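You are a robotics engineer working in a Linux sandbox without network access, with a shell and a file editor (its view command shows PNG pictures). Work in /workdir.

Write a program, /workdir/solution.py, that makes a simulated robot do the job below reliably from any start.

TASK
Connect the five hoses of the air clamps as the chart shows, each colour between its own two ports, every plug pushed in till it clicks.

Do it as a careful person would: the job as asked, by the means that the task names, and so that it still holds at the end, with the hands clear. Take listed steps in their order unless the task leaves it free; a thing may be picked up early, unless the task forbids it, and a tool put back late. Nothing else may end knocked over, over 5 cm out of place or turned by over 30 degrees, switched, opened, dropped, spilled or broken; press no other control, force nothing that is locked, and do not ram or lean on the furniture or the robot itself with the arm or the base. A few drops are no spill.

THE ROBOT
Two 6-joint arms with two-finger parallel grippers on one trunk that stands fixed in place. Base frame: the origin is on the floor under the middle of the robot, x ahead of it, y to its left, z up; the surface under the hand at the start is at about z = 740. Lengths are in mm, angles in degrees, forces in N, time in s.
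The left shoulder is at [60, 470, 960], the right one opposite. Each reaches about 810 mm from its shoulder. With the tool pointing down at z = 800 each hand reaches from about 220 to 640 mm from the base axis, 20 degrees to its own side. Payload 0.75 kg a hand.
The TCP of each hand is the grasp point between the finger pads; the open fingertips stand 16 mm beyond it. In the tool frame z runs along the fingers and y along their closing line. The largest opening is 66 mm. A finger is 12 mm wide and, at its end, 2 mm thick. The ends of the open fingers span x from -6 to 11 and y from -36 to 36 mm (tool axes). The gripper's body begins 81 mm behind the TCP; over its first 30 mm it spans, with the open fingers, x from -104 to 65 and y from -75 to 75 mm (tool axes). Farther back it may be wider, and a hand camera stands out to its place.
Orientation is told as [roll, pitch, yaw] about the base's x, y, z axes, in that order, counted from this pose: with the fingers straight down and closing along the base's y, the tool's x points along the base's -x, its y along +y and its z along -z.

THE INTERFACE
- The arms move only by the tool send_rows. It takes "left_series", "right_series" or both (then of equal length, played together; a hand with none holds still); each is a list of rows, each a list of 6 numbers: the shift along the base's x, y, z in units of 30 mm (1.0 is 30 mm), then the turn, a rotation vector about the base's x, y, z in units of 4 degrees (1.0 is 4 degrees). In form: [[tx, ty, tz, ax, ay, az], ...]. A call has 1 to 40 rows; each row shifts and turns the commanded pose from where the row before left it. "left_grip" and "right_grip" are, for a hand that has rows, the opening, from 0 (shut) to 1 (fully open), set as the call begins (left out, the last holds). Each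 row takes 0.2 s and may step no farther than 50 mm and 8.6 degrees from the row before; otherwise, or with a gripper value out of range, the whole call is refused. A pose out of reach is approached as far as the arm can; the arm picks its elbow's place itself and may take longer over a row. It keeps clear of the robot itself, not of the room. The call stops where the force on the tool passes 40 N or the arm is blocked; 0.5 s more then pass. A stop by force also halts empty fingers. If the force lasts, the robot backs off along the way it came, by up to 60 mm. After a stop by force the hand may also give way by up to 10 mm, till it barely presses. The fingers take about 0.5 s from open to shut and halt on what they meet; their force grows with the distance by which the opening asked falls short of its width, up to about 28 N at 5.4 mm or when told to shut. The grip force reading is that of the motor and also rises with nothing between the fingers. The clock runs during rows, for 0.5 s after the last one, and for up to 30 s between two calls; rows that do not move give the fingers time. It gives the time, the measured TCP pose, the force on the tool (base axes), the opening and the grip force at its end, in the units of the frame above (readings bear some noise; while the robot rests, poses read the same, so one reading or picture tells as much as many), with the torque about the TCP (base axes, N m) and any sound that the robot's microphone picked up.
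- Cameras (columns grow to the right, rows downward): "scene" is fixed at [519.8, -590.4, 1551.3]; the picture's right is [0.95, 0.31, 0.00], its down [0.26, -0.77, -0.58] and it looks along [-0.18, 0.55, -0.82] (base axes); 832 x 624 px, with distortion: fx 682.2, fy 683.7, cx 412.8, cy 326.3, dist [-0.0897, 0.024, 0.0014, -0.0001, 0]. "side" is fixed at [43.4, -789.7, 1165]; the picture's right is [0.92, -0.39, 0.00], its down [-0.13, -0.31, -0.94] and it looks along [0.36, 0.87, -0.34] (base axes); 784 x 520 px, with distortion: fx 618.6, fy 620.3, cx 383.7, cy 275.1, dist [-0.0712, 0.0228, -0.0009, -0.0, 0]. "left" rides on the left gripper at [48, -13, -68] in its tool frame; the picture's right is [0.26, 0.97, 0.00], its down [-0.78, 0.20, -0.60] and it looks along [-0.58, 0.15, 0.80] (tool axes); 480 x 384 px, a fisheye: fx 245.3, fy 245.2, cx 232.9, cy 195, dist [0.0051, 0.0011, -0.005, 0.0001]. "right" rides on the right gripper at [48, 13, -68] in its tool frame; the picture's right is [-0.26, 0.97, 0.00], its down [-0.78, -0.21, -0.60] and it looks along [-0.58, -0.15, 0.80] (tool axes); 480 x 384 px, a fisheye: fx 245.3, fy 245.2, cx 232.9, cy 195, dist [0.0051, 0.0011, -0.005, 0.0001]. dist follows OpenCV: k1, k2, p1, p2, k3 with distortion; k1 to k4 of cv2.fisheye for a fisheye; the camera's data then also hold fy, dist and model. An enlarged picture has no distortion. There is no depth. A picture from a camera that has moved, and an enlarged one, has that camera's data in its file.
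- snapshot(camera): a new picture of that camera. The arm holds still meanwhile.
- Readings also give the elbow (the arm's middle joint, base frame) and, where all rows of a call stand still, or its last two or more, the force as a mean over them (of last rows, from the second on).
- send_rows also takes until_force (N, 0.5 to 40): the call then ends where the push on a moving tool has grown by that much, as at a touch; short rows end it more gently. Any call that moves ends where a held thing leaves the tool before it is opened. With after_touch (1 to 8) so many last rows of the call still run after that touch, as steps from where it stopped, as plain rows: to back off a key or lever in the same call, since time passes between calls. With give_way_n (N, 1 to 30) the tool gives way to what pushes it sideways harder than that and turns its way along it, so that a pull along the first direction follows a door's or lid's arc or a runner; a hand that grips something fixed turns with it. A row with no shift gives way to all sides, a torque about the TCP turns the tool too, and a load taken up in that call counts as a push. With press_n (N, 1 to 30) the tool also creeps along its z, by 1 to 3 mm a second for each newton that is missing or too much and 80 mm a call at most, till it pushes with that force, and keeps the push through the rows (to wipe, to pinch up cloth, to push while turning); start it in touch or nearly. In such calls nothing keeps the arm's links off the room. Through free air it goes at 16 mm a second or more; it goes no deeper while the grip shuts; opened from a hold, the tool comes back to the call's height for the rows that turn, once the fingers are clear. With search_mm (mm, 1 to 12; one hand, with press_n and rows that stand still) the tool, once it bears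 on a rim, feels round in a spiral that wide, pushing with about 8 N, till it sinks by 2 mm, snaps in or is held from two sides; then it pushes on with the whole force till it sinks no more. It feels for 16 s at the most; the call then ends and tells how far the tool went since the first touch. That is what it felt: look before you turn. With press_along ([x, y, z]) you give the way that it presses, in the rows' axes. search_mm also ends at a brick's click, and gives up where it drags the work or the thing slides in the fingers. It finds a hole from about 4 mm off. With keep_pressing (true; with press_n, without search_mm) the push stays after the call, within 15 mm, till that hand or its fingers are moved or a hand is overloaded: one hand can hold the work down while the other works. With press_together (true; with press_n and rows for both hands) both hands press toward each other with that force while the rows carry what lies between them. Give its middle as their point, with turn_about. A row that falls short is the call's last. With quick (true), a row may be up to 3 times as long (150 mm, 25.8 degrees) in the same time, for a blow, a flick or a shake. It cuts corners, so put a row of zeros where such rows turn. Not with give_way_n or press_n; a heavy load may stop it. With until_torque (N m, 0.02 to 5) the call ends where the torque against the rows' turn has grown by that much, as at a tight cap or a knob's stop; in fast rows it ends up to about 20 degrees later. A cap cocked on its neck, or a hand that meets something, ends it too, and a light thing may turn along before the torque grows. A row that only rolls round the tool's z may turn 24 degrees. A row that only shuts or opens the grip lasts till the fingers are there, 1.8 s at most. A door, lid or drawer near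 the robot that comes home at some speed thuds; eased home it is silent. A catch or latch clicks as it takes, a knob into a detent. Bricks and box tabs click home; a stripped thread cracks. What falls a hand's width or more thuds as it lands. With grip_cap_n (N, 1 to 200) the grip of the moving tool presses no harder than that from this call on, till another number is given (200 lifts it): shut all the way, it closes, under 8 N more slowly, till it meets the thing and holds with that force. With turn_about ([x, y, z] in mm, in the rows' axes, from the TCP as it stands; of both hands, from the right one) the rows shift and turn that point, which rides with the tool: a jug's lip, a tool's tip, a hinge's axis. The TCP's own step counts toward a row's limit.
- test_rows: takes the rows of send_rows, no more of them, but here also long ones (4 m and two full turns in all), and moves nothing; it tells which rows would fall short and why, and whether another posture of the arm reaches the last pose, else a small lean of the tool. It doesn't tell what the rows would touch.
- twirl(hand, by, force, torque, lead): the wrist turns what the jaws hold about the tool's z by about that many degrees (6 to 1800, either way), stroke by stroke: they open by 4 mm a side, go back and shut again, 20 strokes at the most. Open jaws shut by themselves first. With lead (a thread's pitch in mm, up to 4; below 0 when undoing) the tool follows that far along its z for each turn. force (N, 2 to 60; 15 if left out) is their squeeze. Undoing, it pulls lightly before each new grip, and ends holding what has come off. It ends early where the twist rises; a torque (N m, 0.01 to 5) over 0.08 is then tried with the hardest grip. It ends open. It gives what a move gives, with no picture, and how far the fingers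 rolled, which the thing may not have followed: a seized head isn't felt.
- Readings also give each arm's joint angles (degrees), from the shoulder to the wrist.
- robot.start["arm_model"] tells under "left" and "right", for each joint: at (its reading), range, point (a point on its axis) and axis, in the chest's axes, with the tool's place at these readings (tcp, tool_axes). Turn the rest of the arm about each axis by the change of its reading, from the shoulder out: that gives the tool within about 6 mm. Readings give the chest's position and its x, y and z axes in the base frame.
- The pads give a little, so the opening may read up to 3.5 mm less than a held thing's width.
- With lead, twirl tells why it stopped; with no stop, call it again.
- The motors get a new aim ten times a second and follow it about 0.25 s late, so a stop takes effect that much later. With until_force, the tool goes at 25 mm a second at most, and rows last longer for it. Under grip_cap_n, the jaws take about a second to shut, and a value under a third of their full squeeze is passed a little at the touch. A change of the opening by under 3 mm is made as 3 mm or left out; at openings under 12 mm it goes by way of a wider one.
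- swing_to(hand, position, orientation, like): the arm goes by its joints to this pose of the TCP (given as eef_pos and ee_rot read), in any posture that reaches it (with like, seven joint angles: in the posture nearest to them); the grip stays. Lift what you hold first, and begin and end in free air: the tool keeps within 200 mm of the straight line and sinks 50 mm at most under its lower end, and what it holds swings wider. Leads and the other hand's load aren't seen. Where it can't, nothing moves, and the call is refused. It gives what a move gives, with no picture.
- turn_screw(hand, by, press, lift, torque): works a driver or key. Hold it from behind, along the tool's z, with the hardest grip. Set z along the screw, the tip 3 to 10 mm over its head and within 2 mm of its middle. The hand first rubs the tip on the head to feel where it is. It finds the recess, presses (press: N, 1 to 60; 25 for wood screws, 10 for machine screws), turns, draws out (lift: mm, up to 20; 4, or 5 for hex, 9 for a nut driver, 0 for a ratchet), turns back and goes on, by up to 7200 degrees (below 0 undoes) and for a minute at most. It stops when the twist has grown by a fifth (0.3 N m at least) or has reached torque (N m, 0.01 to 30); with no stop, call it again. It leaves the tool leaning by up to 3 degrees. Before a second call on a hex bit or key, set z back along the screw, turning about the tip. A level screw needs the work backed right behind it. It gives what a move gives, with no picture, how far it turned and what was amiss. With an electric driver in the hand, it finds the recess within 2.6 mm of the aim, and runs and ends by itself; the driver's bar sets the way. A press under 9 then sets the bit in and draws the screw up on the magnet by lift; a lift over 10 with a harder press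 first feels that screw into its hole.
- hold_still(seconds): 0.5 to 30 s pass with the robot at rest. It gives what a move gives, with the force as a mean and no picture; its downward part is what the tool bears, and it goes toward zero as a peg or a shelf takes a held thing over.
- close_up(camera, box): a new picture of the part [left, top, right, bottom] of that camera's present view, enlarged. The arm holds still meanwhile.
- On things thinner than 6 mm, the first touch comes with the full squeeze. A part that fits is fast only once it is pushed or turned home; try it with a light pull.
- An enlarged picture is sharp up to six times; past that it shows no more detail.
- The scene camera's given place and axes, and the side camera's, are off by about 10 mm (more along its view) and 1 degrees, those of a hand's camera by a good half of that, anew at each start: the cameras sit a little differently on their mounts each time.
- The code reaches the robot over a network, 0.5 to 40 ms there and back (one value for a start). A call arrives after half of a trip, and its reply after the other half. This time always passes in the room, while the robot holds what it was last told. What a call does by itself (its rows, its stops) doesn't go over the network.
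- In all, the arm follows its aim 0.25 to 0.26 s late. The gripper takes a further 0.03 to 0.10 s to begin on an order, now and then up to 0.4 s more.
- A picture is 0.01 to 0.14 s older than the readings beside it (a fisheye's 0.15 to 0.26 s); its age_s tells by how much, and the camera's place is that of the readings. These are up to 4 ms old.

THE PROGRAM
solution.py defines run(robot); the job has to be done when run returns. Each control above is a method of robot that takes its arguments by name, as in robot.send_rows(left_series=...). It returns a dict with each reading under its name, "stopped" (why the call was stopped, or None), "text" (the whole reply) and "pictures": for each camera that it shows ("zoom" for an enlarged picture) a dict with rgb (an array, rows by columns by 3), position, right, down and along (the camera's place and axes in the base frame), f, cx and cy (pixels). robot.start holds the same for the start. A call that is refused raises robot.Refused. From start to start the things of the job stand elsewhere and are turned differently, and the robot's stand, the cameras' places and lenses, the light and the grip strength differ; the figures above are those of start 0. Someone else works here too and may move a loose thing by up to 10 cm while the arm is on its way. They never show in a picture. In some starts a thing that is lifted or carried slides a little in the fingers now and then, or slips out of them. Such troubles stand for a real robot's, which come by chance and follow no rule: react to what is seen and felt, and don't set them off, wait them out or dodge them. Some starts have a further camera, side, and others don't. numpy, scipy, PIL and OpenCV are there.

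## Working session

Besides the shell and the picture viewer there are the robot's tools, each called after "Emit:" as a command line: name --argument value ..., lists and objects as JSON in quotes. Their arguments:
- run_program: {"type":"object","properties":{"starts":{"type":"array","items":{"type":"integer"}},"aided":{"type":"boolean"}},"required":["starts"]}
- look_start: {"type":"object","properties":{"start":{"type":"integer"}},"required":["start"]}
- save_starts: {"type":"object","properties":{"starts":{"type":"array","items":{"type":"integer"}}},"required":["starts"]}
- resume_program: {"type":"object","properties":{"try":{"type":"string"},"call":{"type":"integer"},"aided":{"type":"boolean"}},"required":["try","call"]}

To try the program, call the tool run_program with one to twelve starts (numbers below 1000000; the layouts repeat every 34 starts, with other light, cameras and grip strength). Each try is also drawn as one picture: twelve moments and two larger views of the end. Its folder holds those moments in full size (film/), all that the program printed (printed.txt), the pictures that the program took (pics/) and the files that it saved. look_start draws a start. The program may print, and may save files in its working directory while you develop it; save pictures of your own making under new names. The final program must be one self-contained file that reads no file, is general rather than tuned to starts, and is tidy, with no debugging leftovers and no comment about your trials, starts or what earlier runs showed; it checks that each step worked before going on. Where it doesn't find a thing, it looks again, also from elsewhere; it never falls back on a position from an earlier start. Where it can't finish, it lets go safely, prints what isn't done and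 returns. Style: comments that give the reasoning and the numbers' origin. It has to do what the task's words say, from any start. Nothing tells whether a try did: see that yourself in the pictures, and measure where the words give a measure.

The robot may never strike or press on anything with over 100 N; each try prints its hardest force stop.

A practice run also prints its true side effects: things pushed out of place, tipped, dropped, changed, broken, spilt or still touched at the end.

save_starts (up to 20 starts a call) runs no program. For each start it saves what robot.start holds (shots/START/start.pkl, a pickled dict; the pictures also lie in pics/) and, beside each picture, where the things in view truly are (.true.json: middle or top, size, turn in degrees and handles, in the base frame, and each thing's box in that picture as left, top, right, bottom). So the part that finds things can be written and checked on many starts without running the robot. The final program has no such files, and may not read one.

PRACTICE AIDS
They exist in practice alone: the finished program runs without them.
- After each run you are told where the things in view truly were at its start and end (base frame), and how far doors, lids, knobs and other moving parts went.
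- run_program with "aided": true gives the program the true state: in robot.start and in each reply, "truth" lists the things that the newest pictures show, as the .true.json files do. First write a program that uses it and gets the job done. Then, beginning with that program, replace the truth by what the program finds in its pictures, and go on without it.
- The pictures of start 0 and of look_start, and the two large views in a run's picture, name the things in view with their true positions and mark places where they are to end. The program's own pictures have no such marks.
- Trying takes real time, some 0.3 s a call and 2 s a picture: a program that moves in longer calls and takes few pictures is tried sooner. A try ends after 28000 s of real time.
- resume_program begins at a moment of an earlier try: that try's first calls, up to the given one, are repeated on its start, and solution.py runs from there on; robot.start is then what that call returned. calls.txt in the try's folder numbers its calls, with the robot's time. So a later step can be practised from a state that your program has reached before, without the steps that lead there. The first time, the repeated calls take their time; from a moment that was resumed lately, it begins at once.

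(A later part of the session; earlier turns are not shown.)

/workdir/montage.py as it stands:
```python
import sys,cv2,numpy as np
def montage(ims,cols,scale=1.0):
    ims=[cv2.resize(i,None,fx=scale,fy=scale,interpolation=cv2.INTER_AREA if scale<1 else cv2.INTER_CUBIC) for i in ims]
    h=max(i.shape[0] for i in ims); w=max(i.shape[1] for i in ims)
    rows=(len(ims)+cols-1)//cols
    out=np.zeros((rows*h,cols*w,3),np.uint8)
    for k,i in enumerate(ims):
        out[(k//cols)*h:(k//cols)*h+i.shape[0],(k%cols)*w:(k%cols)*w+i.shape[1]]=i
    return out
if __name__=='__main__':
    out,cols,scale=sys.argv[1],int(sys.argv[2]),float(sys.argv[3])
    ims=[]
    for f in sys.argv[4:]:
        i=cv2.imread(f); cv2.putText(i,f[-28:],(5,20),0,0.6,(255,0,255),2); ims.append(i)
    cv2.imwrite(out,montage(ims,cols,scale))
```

View /workdir/tmp/m0.png

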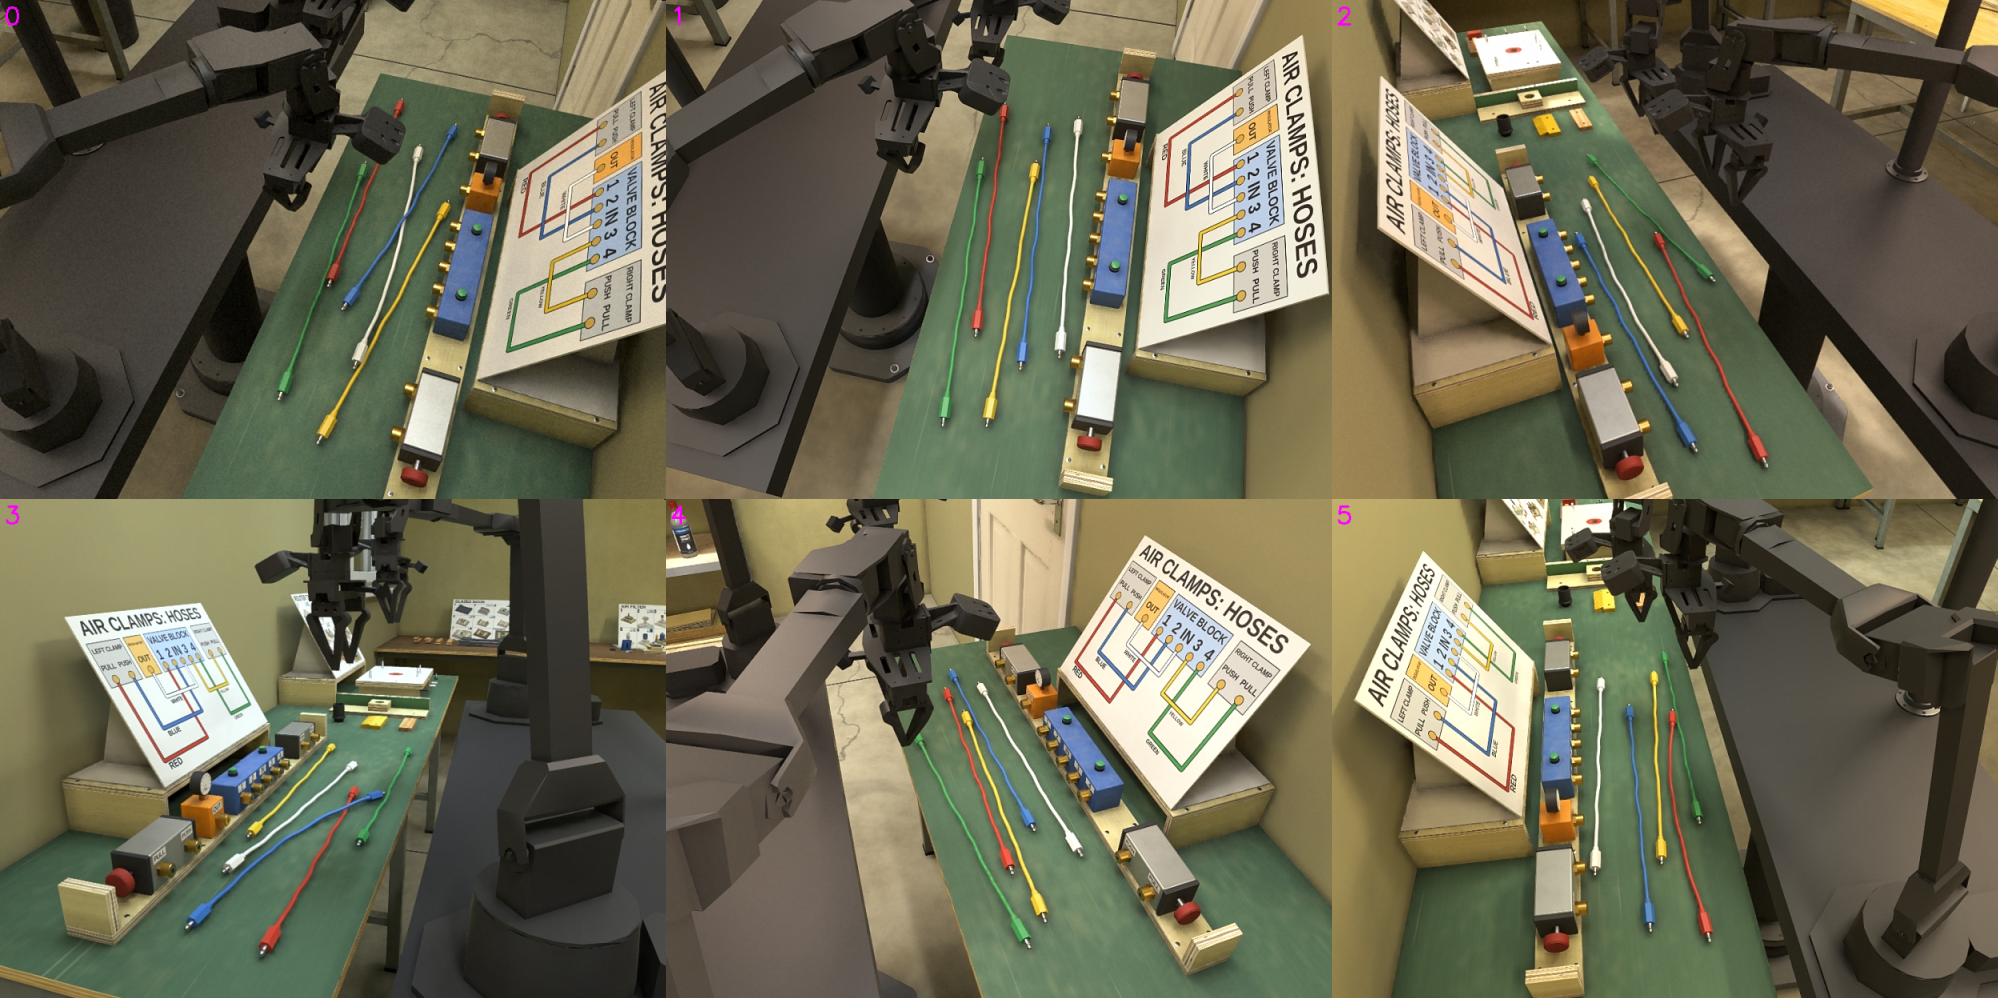

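View /workdir/tmp/m1.png

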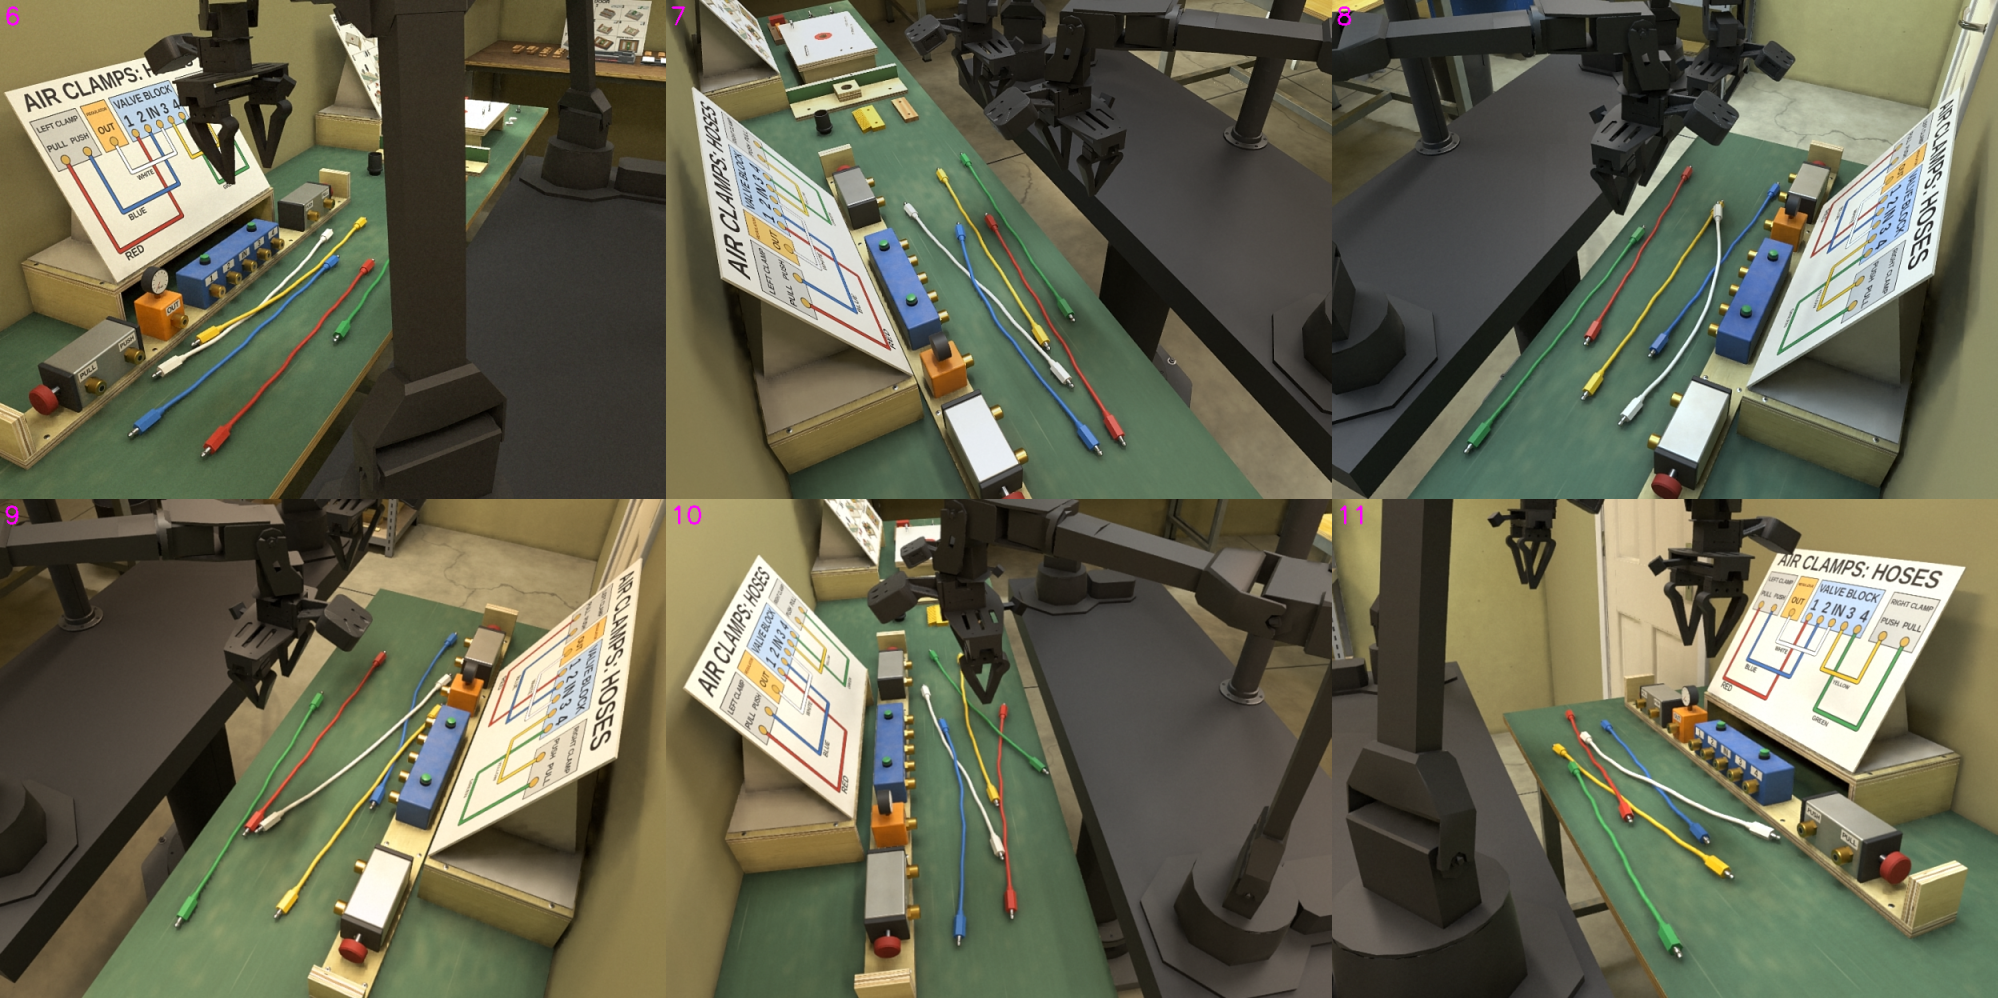

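```bash
cd /workdir; python3 - <<'E'
import pickle,cv2,json,numpy as np
from montage import montage
ims=[]
for s in range(12,34):
    d=pickle.load(open(f'shots/{s}/start.pkl','rb'))
    p=d['pictures']
    i=p['scene']['rgb'][:,:,::-1].copy(); cv2.putText(i,str(s),(5,30),0,1,(255,0,255),2); ims.append(i)
cv2.imwrite('tmp/m2.png',montage(ims[:12],4,0.6))
cv2.imwrite('tmp/m3.png',montage(ims[12:],4,0.6))
for s in range(34):
    T={}
    for c in ['scene','side','left','right']:
        for t in json.load(open(f'shots/{s}/pics/000_{c}.true.json'))['things']:
            T[(t['name'],tuple(t['centre']))]=t
    out=[]
    for col in ['red','blue','white','yellow','green']:
        out.append(col[0]+':'+' '.join('(%d,%d,%d)'%k[1] for k in sorted(T,key=lambda k:-k[1][1]) if k[0]==col+' hose plug'))
    ch=[(t['centre'],t['yaw']) for k,t in T.items() if k[0]=='hose chart']
    print(s,ch,' '.join(out), set(k[0] for k in T if 'hose' not in k[0]))
E
```

```text
0 [([693.0, -35.0, 963.0], -90.0)] r:(327,384,747) (332,-88,747) b:(456,340,747) (375,-124,747) w:(402,251,747) (421,-219,747) y:(485,117,747) (411,-349,747) g:(308,167,747) (327,-305,747) set()
1 [([743.0, -85.0, 963.0], -90.0)] r:(343,202,747) (392,-268,747) b:(441,162,747) (477,-308,747) w:(501,195,747) (535,-276,747) y:(432,63,747) (444,-409,747) g:(328,48,747) (375,-422,747) set()
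2 [([693.0, -35.0, 963.0], -90.0)] r:(369,392,747) (329,-78,747) b:(453,335,747) (476,-137,747) w:(434,225,747) (432,-246,747) y:(379,144,747) (392,-328,747) g:(283,42,747) (367,-422,747) set()
3 [([693.0, -35.0, 963.0], -90.0)] r:(343,375,747) (360,-97,747) b:(446,357,747) (315,-88,748) w:(462,223,747) (401,-245,747) y:(478,110,747) (483,-362,747) g:(300,89,747) (296,-383,747) set()
4 [] r:(430,379,747) (403,-93,747) b:(462,450,747) (466,-22,747) w:(509,376,747) (518,-96,747) y:(446,284,747) (420,-187,747) g:(335,252,747) (379,-218,747) set()
5 [([643.0, -35.0, 963.0], -90.0)] r:(281,351,747) (264,-118,748) b:(364,323,747) (353,-148,747) w:(441,214,747) (409,-256,747) y:(331,209,747) (286,-261,747) g:(256,136,747) (251,-336,747) set()
6 [([693.0, 15.0, 963.0], -90.0)] r:(346,351,747) (357,-121,747) b:(442,363,747) (422,-109,747) w:(489,262,747) (481,-208,747) y:(484,180,748) (444,-288,747) g:(312,83,747) (351,-387,747) set()
7 [([693.0, 15.0, 963.0], -90.0)] r:(368,375,747) (331,-95,747) b:(408,372,747) (396,-96,748) w:(388,265,747) (458,-202,747) y:(380,190,747) (358,-281,747) g:(316,160,747) (290,-311,747) set()
8 [([643.0, -85.0, 963.0], -90.0)] r:(243,235,747) (281,-235,747) b:(429,256,747) (386,-214,747) w:(355,121,761) (401,-337,747) y:(346,149,747) (331,-323,747) g:(239,9,747) (232,-463,747) set()
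9 [([693.0, -35.0, 963.0], -90.0)] r:(352,230,747) (320,-241,747) b:(468,358,747) (478,-112,747) w:(494,216,748) (342,-230,747) y:(506,122,747) (431,-344,747) g:(289,59,747) (308,-413,747) set()
10 [([643.0, 15.0, 963.0], -90.0)] r:(321,349,747) (263,-119,747) b:(401,381,747) (395,-88,748) w:(326,243,747) (428,-218,747) y:(317,126,747) (336,-344,748) g:(221,62,748) (403,-372,747) set()
11 [([693.0, -85.0, 963.0], -90.0)] r:(380,348,747) (337,-122,748) b:(431,252,747) (409,-219,747) w:(373,202,747) (491,-250,747) y:(309,161,747) (393,-303,747) g:(311,69,747) (282,-402,747) set()
12 [] r:(319,249,747) (354,-222,747) b:(404,280,747) (453,-187,747) w:(463,202,747) (491,-265,747) y:(365,78,747) (433,-388,747) g:(296,171,747) (345,-298,747) set()
13 [([693.0, -85.0, 963.0], -90.0)] r:(282,276,747) (283,-196,747) b:(426,293,747) (430,-179,747) w:(461,118,747) (488,-353,747) y:(358,237,747) (377,-235,747) g:(332,158,747) (351,-310,747) set()
14 [([693.0, 65.0, 963.0], -90.0)] r:(368,494,747) (490,41,747) b:(445,420,747) (436,-52,747) w:(500,298,747) (379,-158,748) y:(378,194,747) (435,-275,747) g:(297,296,747) (348,-174,747) set()
15 [([693.0, -35.0, 963.0], -90.0)] r:(387,397,747) (357,-74,747) b:(466,333,747) (484,-139,747) w:(447,177,747) (479,-293,747) y:(438,94,747) (449,-378,747) g:(313,25,747) (346,-446,747) set()
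16 [([693.0, -35.0, 963.0], -90.0)] r:(438,407,747) (353,-58,747) b:(389,214,748) (311,-234,747) w:(473,142,747) (483,-330,747) y:(355,127,748) (430,-337,747) g:(286,210,747) (278,-262,747) set()
17 [([743.0, 65.0, 963.0], -90.0)] r:(352,435,747) (328,-37,747) b:(523,452,747) (468,-17,747) w:(535,379,747) (537,-93,747) y:(410,328,747) (405,-144,747) g:(315,236,748) (370,-232,747) set()
18 [([743.0, 15.0, 963.0], -90.0)] r:(453,457,747) (408,-13,747) b:(447,249,747) (416,-221,747) w:(494,199,747) (455,-272,747) y:(538,192,747) (497,-278,747) g:(343,103,747) (424,-362,747) set()
19 [([693.0, -35.0, 963.0], -90.0)] r:(293,307,747) (349,-162,747) b:(446,367,747) (423,-105,747) w:(464,302,747) (473,-170,747) y:(363,219,747) (416,-250,747) g:(299,120,747) (307,-352,747) set()
20 [([693.0, -36.0, 963.0], -89.0)] r:(370,296,748) (269,-162,748) b:(419,236,747) (318,-224,747) w:(475,277,747) (485,-195,747) y:(457,78,747) (427,-389,747) g:(286,66,747) (314,-405,747) set()
21 [([643.0, -85.0, 963.0], -90.0)] r:(240,208,747) (262,-263,747) b:(329,278,747) (356,-193,747) w:(413,137,747) (408,-335,747) y:(273,134,747) (294,-335,747) g:(251,-17,747) (244,-489,747) set()
22 [([693.0, -35.0, 963.0], -90.0)] r:(320,289,747) (342,-183,747) b:(380,325,747) (490,-134,748) w:(482,125,747) (470,-347,747) y:(362,208,747) (379,-264,747) g:(316,169,747) (325,-303,747) set()
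23 [([691.0, -24.0, 963.0], -90.0)] r:(333,281,747) (403,-181,753) b:(379,205,747) (341,-266,747) w:(471,301,747) (457,-171,747) y:(430,85,747) (420,-384,747) g:(308,56,747) (332,-416,747) set()
24 [([743.0, 65.0, 963.0], -90.0)] r:(399,489,747) (386,17,747) b:(535,416,747) (529,-56,747) w:(509,312,747) (486,-160,747) y:(442,304,747) (430,-168,747) g:(366,314,747) (373,-158,747) set()
25 [([643.0, 15.0, 963.0], -90.0)] r:(321,336,747) (302,-136,747) b:(436,387,747) (420,-85,747) w:(408,231,747) (403,-241,747) y:(453,170,748) (345,-287,747) g:(230,256,747) (258,-215,747) set()
26 [([643.0, 65.0, 963.0], -90.0)] r:(332,358,747) (219,-94,748) b:(397,428,747) (381,-43,747) w:(425,296,747) (441,-175,747) y:(344,272,747) (347,-200,747) g:(266,289,747) (305,-181,747) set()
27 [([694.0, -40.0, 963.0], -91.0)] r:(333,299,747) (335,-173,747) b:(414,328,747) (418,-144,747) w:(481,316,747) (480,-156,747) y:(398,160,747) (389,-312,747) g:(284,172,747) (326,-298,747) set()
28 [([642.0, -41.0, 963.0], -90.0)] r:(323,361,747) (371,-103,748) b:(389,328,747) (429,-142,747) w:(378,166,747) (381,-306,747) y:(330,117,747) (303,-351,748) g:(249,47,747) (390,-401,747) set()
29 [([693.0, -85.0, 963.0], -90.0)] r:(348,285,747) (339,-187,747) b:(480,266,747) (425,-202,747) w:(422,159,747) (483,-303,747) y:(401,131,747) (409,-341,747) g:(280,45,747) (328,-425,747) set()
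30 [([693.0, 15.0, 963.0], -90.0)] r:(361,420,747) (337,-51,747) b:(439,398,747) (459,-70,748) w:(449,210,747) (417,-261,748) y:(373,131,747) (441,-336,747) g:(309,58,747) (328,-414,747) set()
31 [([693.0, -85.0, 963.0], -90.0)] r:(279,187,747) (317,-283,747) b:(441,317,747) (488,-153,747) w:(504,164,748) (435,-301,747) y:(389,78,747) (336,-391,747) g:(308,11,747) (435,-440,747) set()
32 [([743.0, 15.0, 963.0], -90.0)] r:(355,312,747) (402,-158,747) b:(417,228,747) (459,-242,747) w:(520,302,747) (504,-170,747) y:(446,121,747) (497,-348,747) g:(365,72,747) (407,-398,747) set()
33 [([693.0, 15.0, 963.0], -90.0)] r:(318,433,747) (342,-38,747) b:(451,385,747) (381,-80,748) w:(445,214,747) (476,-257,747) y:(381,196,747) (431,-273,747) g:(285,204,747) (320,-267,747) set()
```

View /workdir/tmp/m2.png

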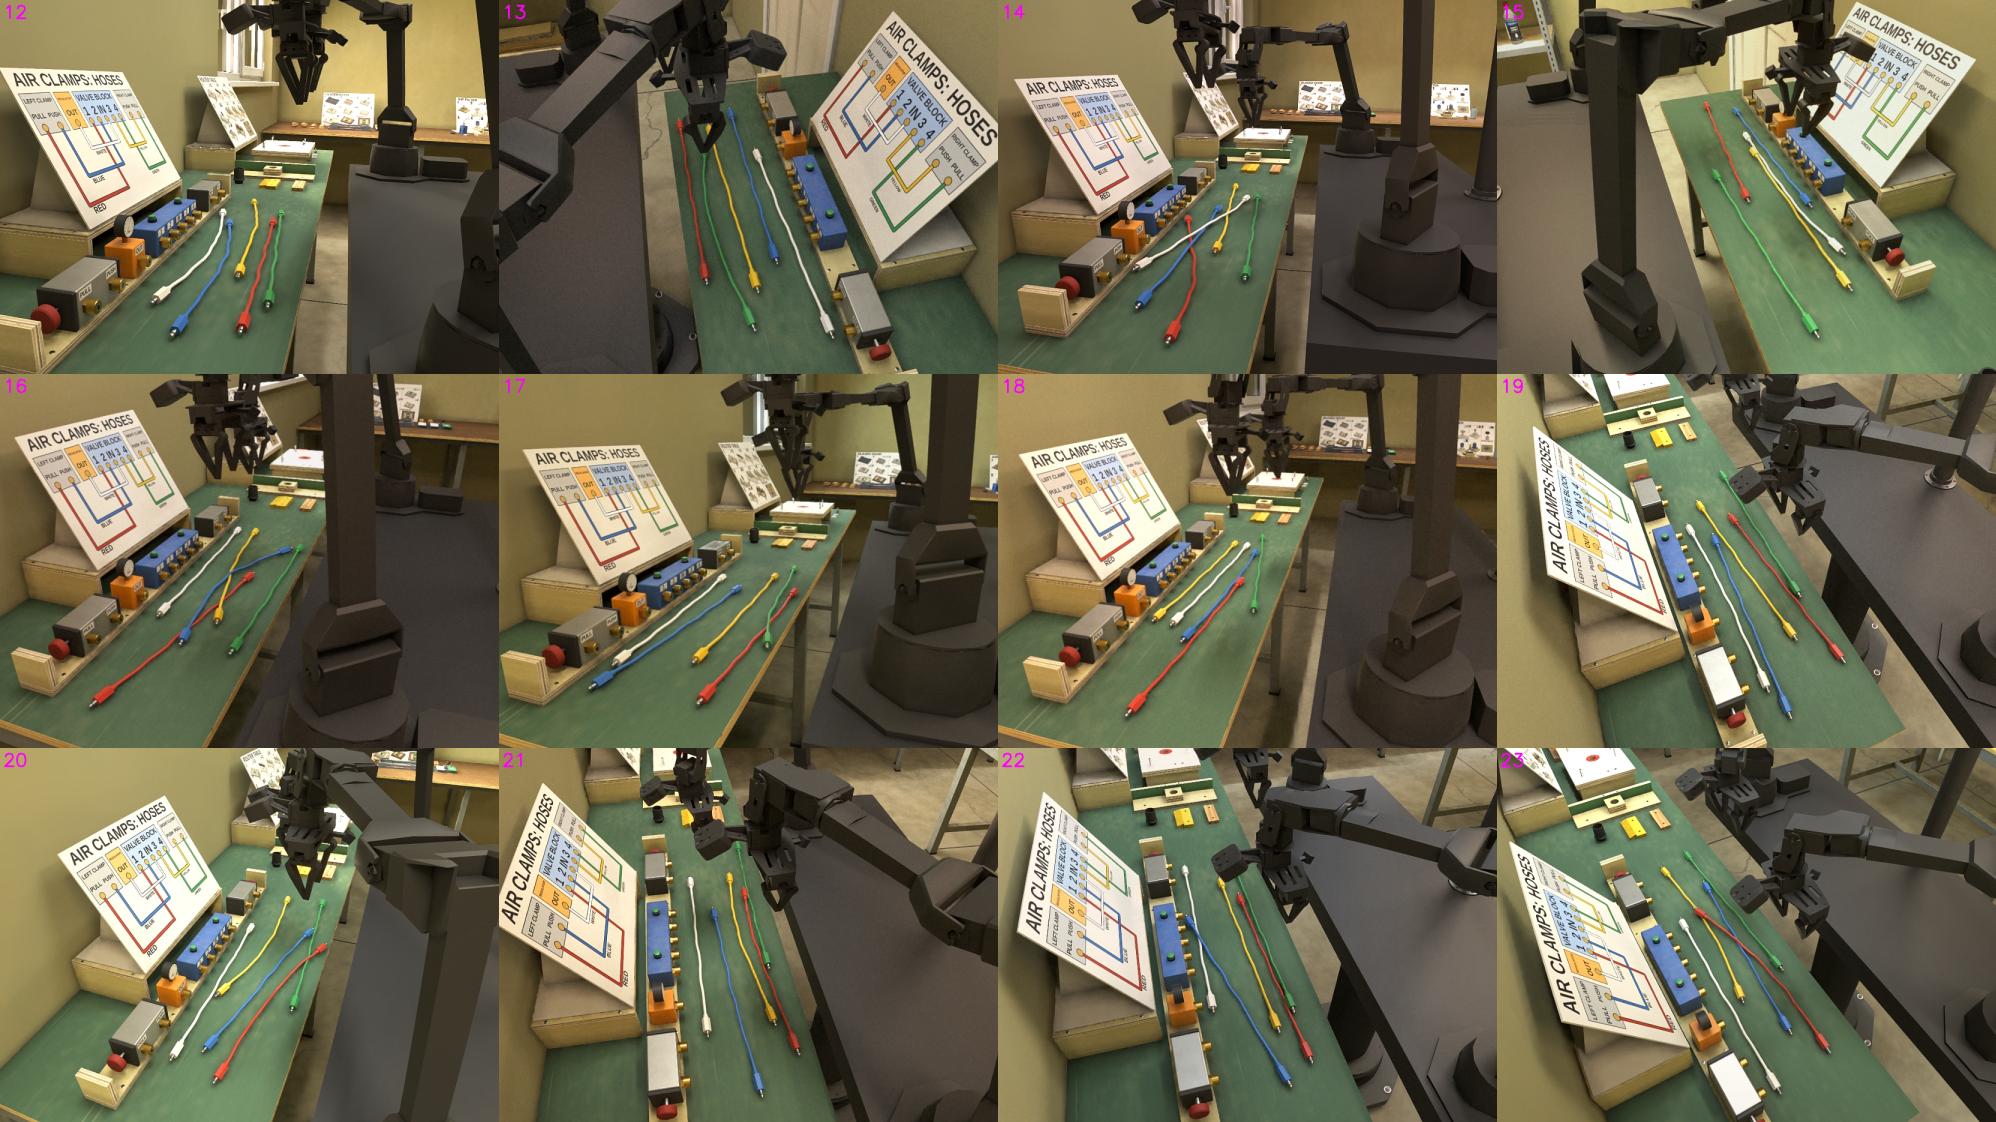

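View /workdir/tmp/m3.png

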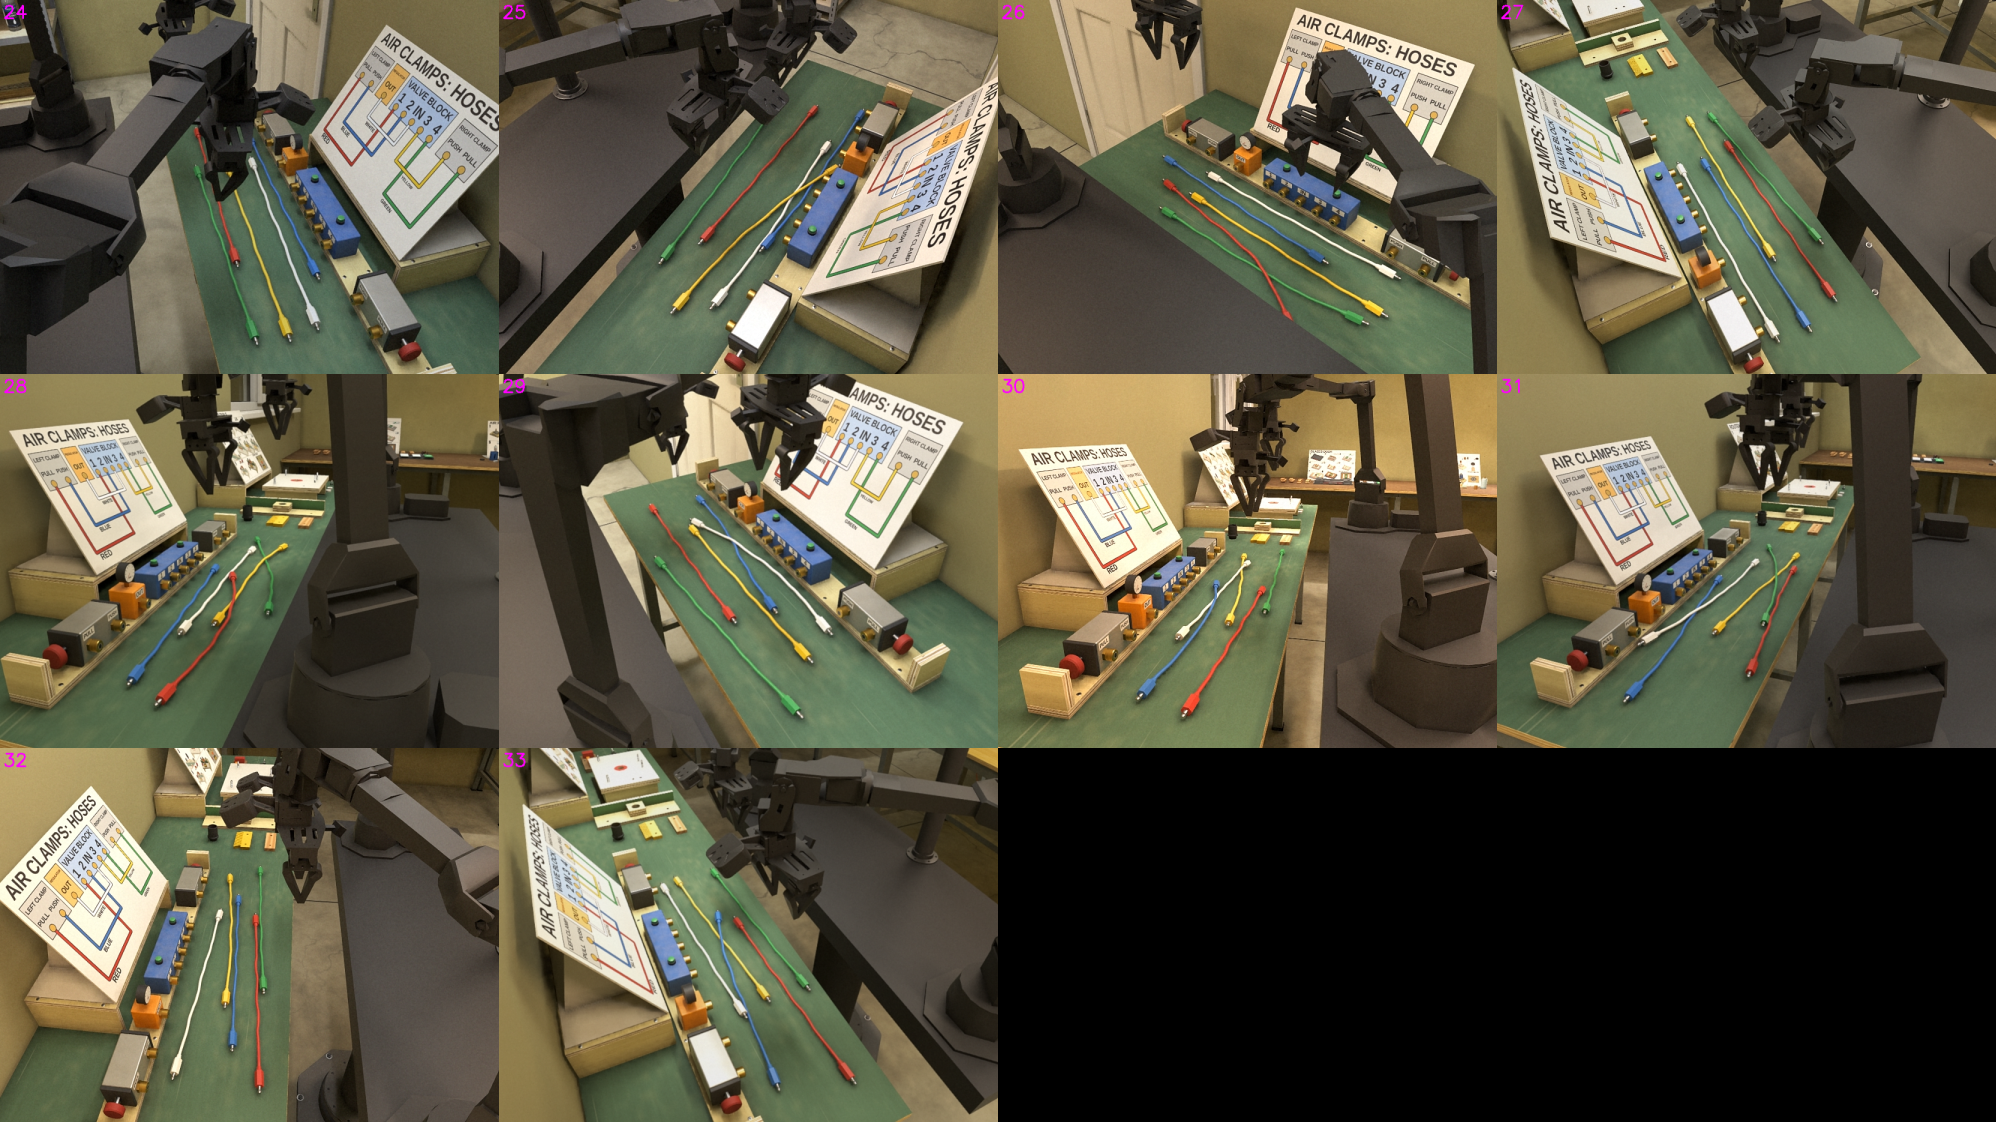

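```bash
cd /workdir; cat > solution.py <<'E'
import numpy as np, time, os, sys
from scipy.spatial.transform import Rotation as Rot
R0=np.diag([-1.,1,-1])
def rot_of(e): return Rot.from_euler('xyz',e,degrees=True).as_matrix()@R0
def run(robot):
    print(os.getcwd(), os.listdir('.'), sys.version)
    s=robot.start
    print([k for k in dir(robot) if not k.startswith('_')])
    r=robot.close_up(camera='scene',box=[500,200,660,420]); print(r['text']); print({k:(v if k!='rgb' else v.shape) for k,v in r['pictures']['zoom'].items()})
    r=robot.close_up(camera='scene',box=[330,440,470,560])
    r=robot.close_up(camera='side',box=[450,85,750,335])
    r=robot.close_up(camera='side',box=[520,330,700,470])
    cur={h:(np.array(s[h+'_eef_pos']),rot_of(s[h+'_ee_rot'])) for h in ['left','right']}
    def go(h,p,e,**kw):
        p=np.array(p,float);R=rot_of(e)
        p0,Rc=cur[h]
        dv=Rot.from_matrix(R@Rc.T).as_rotvec(degrees=True)
        n=int(max(1,np.ceil(np.linalg.norm(p-p0)/30),np.ceil(np.linalg.norm(dv)/6)))
        rows=[list((p-p0)/n/30)+list(dv/n/4)]*n
        t=time.time()
        r=robot.send_rows(**{h+'_series':rows},**kw)
        cur[h]=(p,R)
        print('GO',h,p,e,'real',time.time()-t, list(r['pictures'])); print(r['text'])
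        return r
    go('left',[330,300,1000],[0,0,0])
    go('right',[420,-50,860],[0,-30,0])
    r=robot.snapshot(camera='right'); print(r['text'])
    go('right',[460,-50,800],[0,-30,0],right_grip=0.23)
    r=robot.snapshot(camera='right')
    r=robot.close_up(camera='right',box=[160,120,320,248]);print({k:(v if k!='rgb' else v.shape) for k,v in r['pictures']['zoom'].items()})
    r=robot.snapshot(camera='scene')
    r=robot.snapshot(camera='side')
    r=robot.test_rows(right_series=[[0,1,0,0,0,0]]*10); print(r)
    r=robot.hold_still(seconds=1); print(r)
E
```

```text
(no output)
```

Emit:
run_program --starts '[0]'

```text
start 0: the program ran to its end; ended at 7 s after 14 calls; force stops 0; side effects: none; picture: runs/004_start0/film.png
truly, at the start (base frame, mm): green air hose middle [317.0, -69.0, 744.0]; green hose plug middle [308.0, 167.0, 747.0], turned -44.0 degrees; green hose plug middle [327.0, -305.0, 747.0], turned 23.0 degrees; red air hose middle [330.0, 148.0, 744.0]; red hose plug middle [327.0, 384.0, 747.0], turned -35.0 degrees; red hose plug middle [332.0, -88.0, 747.0], turned -88.0 degrees; yellow air hose middle [448.0, -116.0, 744.0]; yellow hose plug middle [485.0, 117.0, 747.0], turned 136.0 degrees; yellow hose plug middle [411.0, -349.0, 747.0], turned 114.0 degrees; blue air hose middle [421.0, 107.0, 746.0]; blue hose plug middle [456.0, 340.0, 747.0], turned 71.0 degrees; blue hose plug middle [375.0, -124.0, 747.0], turned -20.0 degrees; white air hose middle [421.0, 16.0, 745.0]; white hose plug middle [402.0, 251.0, 747.0], turned 4.0 degrees; white hose plug middle [421.0, -219.0, 747.0], turned 178.0 degrees; hose chart middle [693.0, -35.0, 963.0], turned -90.0 degrees
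truly, at the end (base frame, mm): green air hose middle [317.0, -69.0, 744.0]; green hose plug middle [308.0, 167.0, 747.0], turned -44.0 degrees; green hose plug middle [327.0, -305.0, 747.0], turned 23.0 degrees; red air hose middle [330.0, 148.0, 744.0]; red hose plug middle [327.0, 384.0, 747.0], turned -35.0 degrees; red hose plug middle [332.0, -88.0, 747.0], turned -88.0 degrees; yellow air hose middle [448.0, -116.0, 744.0]; yellow hose plug middle [485.0, 117.0, 747.0], turned 136.0 degrees; yellow hose plug middle [411.0, -349.0, 747.0], turned 114.0 degrees; blue air hose middle [421.0, 107.0, 746.0]; blue hose plug middle [456.0, 340.0, 747.0], turned 71.0 degrees; blue hose plug middle [375.0, -124.0, 747.0], turned -20.0 degrees; white air hose middle [421.0, 16.0, 745.0]; white hose plug middle [402.0, 251.0, 747.0], turned 4.0 degrees; white hose plug middle [421.0, -219.0, 747.0], turned 178.0 degrees; hose chart middle [693.0, -35.0, 963.0], turned -90.0 degrees
8, -34.8, 45.5, 76.4]
right_elbow: [206.1, -262.0, 1129.0]
right joints allow a turn about the tool's z of: [100.0, -250.0]
chest position: [0.2, 0.1, 960.1]
chest axes: [[1.0, 0.0, 0.0], [0.0, 1.0, 0.0], [0.0, 0.0, 1.0]]
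{'position': array([376.9, -40.4, 833.4]), 'right': array([0.2155, 0.9686, 0.1243]), 'down': array([ 0.3765, -0.1999,  0.9046]), 'along': array([ 0.901 , -0.1481, -0.4076]), 'f': 686.1, 'cx': 216.9, 'cy': 274.4, 'age_s': 0.167, 'rgb': (480, 480, 3)}
{'stopped': None, 'text': 'right hand would fall short: row 4, 5, 6, 7, 8, 9, 10 (row 4: joint 2 at its end (1 is at the shoulder); short by 14.0 mm and 0.0 degrees; no clear posture reaches the last pose from here)', 'right hand would fall short': 'row 4, 5, 6, 7, 8, 9, 10 (row 4: joint 2 at its end (1 is at the shoulder); short by 14.0 mm and 0.0 degrees; no clear posture reaches the last pose from here)', 'pictures': {}}
{'stopped': None, 'text': 't: 7.4\nleft_eef_pos: [329.2, 301.2, 1003.3]\nleft_ee_rot: [-0.4, 0.4, 0.1]\nleft_wrist_force: [5.2, -4.6, 0.5]\nleft_mean force: [5.35, -4.69, 1.27]\nleft_moment: [0.11, 0.06, 0.11]\nleft_opening: 66.1\nleft_finger_force: 0.1\nleft_joint angles: [31.7, -6.6, 0.0, 108.5, 0.6, 78.3, 31.7]\nleft_elbow: [80.9, 457.0, 1265.1]\nright_eef_pos: [452.4, -52.9, 797.1]\nright_ee_rot: [-0.2, -29.9, 0.6]\nright_wrist_force: [-6.3, -8.5, 2.3]\nright_mean force: [-6.2, -8.06, 2.72]\nright_moment: [-0.05, 0.1, -0.15]\nright_opening: 15.4\nright_finger_force: 0.1\nright_joint angles: [54.9, 45.2, 0.0, 76.7, -34.8, 45.3, 76.4]\nright_elbow: [207.2, -262.0, 1128.9]\nchest position: [0.2, 0.1, 960.1]\nchest axes: [[1.0, 0.0, 0.0], [0.0, 1.0, 0.0], [0.0, 0.0, 1.0]]', 't': 7.4, 'left_eef_pos': [329.2, 301.2, 1003.3], 'left_ee_rot': [-0.4, 0.4, 0.1], 'left_wrist_force': [5.2, -4.6, 0.5], 'left_mean force': [5.35, -4.69, 1.27], 'left_moment': [0.11, 0.06, 0.11], 'left_opening': 66.1, 'left_finger_force': 0.1, 'left_joint angles': [31.7, -6.6, 0.0, 108.5, 0.6, 78.3, 31.7], 'left_elbow': [80.9, 457.0, 1265.1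], 'right_eef_pos': [452.4, -52.9, 797.1], 'right_ee_rot': [-0.2, -29.9, 0.6], 'right_wrist_force': [-6.3, -8.5, 2.3], 'right_mean force': [-6.2, -8.06, 2.72], 'right_moment': [-0.05, 0.1, -0.15], 'right_opening': 15.4, 'right_finger_force': 0.1, 'right_joint angles': [54.9, 45.2, 0.0, 76.7, -34.8, 45.3, 76.4], 'right_elbow': [207.2, -262.0, 1128.9], 'chest position': [0.2, 0.1, 960.1], 'chest axes': [[1.0, 0.0, 0.0], [0.0, 1.0, 0.0], [0.0, 0.0, 1.0]], 'pictures': {}}
```

```bash
cd /workdir; ls -R runs/004_start0 | head -70; head -c 3500 runs/004_start0/printed.txt; cat runs/004_start0/calls.txt | cut -c1-200
```

```text
runs/004_start0:
calls.txt
film
film.png
pics
printed.txt
solution.py

runs/004_start0/film:
00_0s.png
01_0s.png
02_6s.png
03_6s.png
04_6s.png
05_6s.png
06_6s.png
07_6s.png
08_6s.png
09_6s.png
10_7s.png
11_7s.png

runs/004_start0/pics:
000_left.json
000_left.png
000_right.json
000_right.png
000_scene.json
000_scene.png
000_side.json
000_side.png
001_zoom.json
001_zoom.png
002_zoom.json
002_zoom.png
003_zoom.json
003_zoom.png
004_zoom.json
004_zoom.png
007_right.json
007_right.png
010_right.json
010_right.png
011_zoom.json
011_zoom.png
012_scene.json
012_scene.png
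013_side.json
013_side.png
/workdir/runs/004_start0 ['.link', 'solution.py', 'printed.txt', 'pics'] 3.13.15 (main, Aug  5 2026, 12:25:43) [GCC 15.3.0]
['Refused', 'start']
2.82 times; it has an f, cx and cy of its own
{'position': array([ 519.8, -590.4, 1551.3]), 'right': array([0.9493, 0.3144, 0.    ]), 'down': array([ 0.2563, -0.7738, -0.5792]), 'along': array([-0.1821,  0.5499, -0.8152]), 'f': 1921.5, 'cx': -60.7, 'cy': 360.8, 'age_s': 0.044, 'rgb': (627, 832, 3)}
GO left [ 330.  300. 1000.] [0, 0, 0] real 1.346238613128662 []
t: 2.5
left_eef_pos: [329.6, 300.8, 1003.1]
left_ee_rot: [-0.3, 0.6, 0.1]
left_wrist_force: [6.3, -4.9, 2.1]
left_moment: [0.11, 0.08, 0.09]
left_opening: 66.1
left_finger_force: 0.0
left_joint angles: [31.8, -6.3, 0.0, 108.2, 0.6, 78.5, 31.7]
left_elbow: [81.9, 455.8, 1265.1]
right_eef_pos: [319.8, -151.2, 1033.2]
right_ee_rot: [-0.9, 0.7, 0.3]
right_wrist_force: [-1.5, -1.6, -1.5]
right_moment: [0.11, 0.0, 0.01]
right_opening: 66.1
right_finger_force: 0.0
right_joint angles: [50.8, 10.9, 0.0, 81.1, 0.0, 89.1, 50.5]
right_elbow: [133.1, -381.0, 1243.0]
left joints allow a turn about the tool's z of: [200.0, -140.0]
chest position: [0.2, 0.1, 960.1]
chest axes: [[1.0, 0.0, 0.0], [0.0, 1.0, 0.0], [0.0, 0.0, 1.0]]
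GO right [420. -50. 860.] [0, -30, 0] real 1.069911003112793 []
t: 4.6
left_eef_pos: [329.3, 301.0, 1003.4]
left_ee_rot: [-0.4, 0.4, 0.1]
left_wrist_force: [5.8, -4.5, 2.1]
left_moment: [0.08, 0.09, 0.14]
left_opening: 66.1
left_finger_force: 0.1
left_joint angles: [31.7, -6.5, 0.0, 108.4, 0.6, 78.3, 31.7]
left_elbow: [80.9, 457.0, 1265.1]
right_eef_pos: [417.8, -57.5, 858.8]
right_ee_rot: [-0.6, -29.5, 0.5]
right_wrist_force: [-5.0, -8.3, 1.4]
right_moment: [-0.11, 0.08, 0.06]
right_opening: 66.1
right_finger_force: 0.1
right_joint angles: [57.9, 35.3, 0.0, 82.0, -32.6, 51.2, 75.7]
right_elbow: [177.8, -282.0, 1170.1]
right joints allow a turn about the tool's z of: [100.0, -250.0]
chest position: [0.2, 0.1, 960.1]
chest axes: [[1.0, 0.0, 0.0], [0.0, 1.0, 0.0], [0.0, 0.0, 1.0]]
taken
GO right [460. -50. 800.] [0, -30, 0] real 0.5895414352416992 []
t: 5.8
left_eef_pos: [329.3, 301.1, 1003.3]
left_ee_rot: [-0.4, 0.4, 0.1]
left_wrist_force: [5.2, -5.4, 1.1]
left_moment: [0.12, 0.07, 0.15]
left_opening: 66.1
left_finger_force: 0.1
left_joint angles: [31.7, -6.5, 0.0, 108.4, 0.6, 78.3, 31.7]
left_elbow: [80.9, 457.0, 1265.1]
right_eef_pos: [452.1, -53.6, 797.2]
right_ee_rot: [-0.4, -29.8, 0.6]
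right_wrist_force: [-5.7, -8.8, 2.6]
right_moment: [-0.06, 0.07, -0.1]
right_opening: 15.4
right_finger_force: 0.1
right_joint angles: [54.9, 45.2, 0.0, 76.8, -34.8, 45.5, 76.4]
right_elbow: [206.1, -262.0, 1129.0]
right joints allow a turn about the tool's z of: [100.0, -250.0]
chest position: [0.2, 0.1, 960.1]
chest axes: [[1.0, 0.0, 0.0], [0.0, 1.0, 0.0], [0.0, 0.0, 1.0]]
{'position': array([376.9, -40.4, 833.4]), 'right': array([0.2155, 0.9686, 0.1243]), 'down': array([ 0.3765, -0.1999,  0.9046]), 'along': array([ 0.901 , -0.1481, -0.4076]), 'f': 686.1, 'cx': 216.9, 'cy': 274.4, 'age_s': 0.167, 'rgb': (480, 480, 3)}
{'stopped': None, 'text': 'right hand would fall short: row 4, 5, 6, 7, 8, 9, 10 (row 4: joint 2 at its end (1 is at the shoulder); short by 14.0 mm and 0.0 degrees; no clear posture reaches the last pose from here)', 'right hand would fall short': 'row 4, 5, 6, 7, 8, 9, 10 (row 4: joint 2 at its end (1 is at the shoulder); short by 14.0 mm and 0.0 degrees; no clear posture reaches the last pose from here)', 'pictures': {}}
{'st1 0.1 s close_up
2 0.1 s close_up
3 0.2 s close_up
4 0.2 s close_up
5 2.5 s send_rows
6 4.6 s send_rows
7 4.6 s snapshot
8 5.8 s send_rows
9 5.8 s snapshot
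10 5.8 s close_up
11 5.8 s snapshot
12 5.9 s snapshot
13 5.9 s test_rows
14 7.4 s hold_still
```

```bash
cd /workdir; P=runs/004_start0/pics; python3 montage.py tmp/a.png 2 1 $P/001_zoom.png $P/002_zoom.png $P/003_zoom.png $P/004_zoom.png;  python3 montage.py tmp/b.png 3 1.35 $P/007_right.png $P/010_right.png $P/011_zoom.png; python3 montage.py tmp/c.png 2 1 $P/012_scene.png $P/013_side.png
```

```text
(no output)
```

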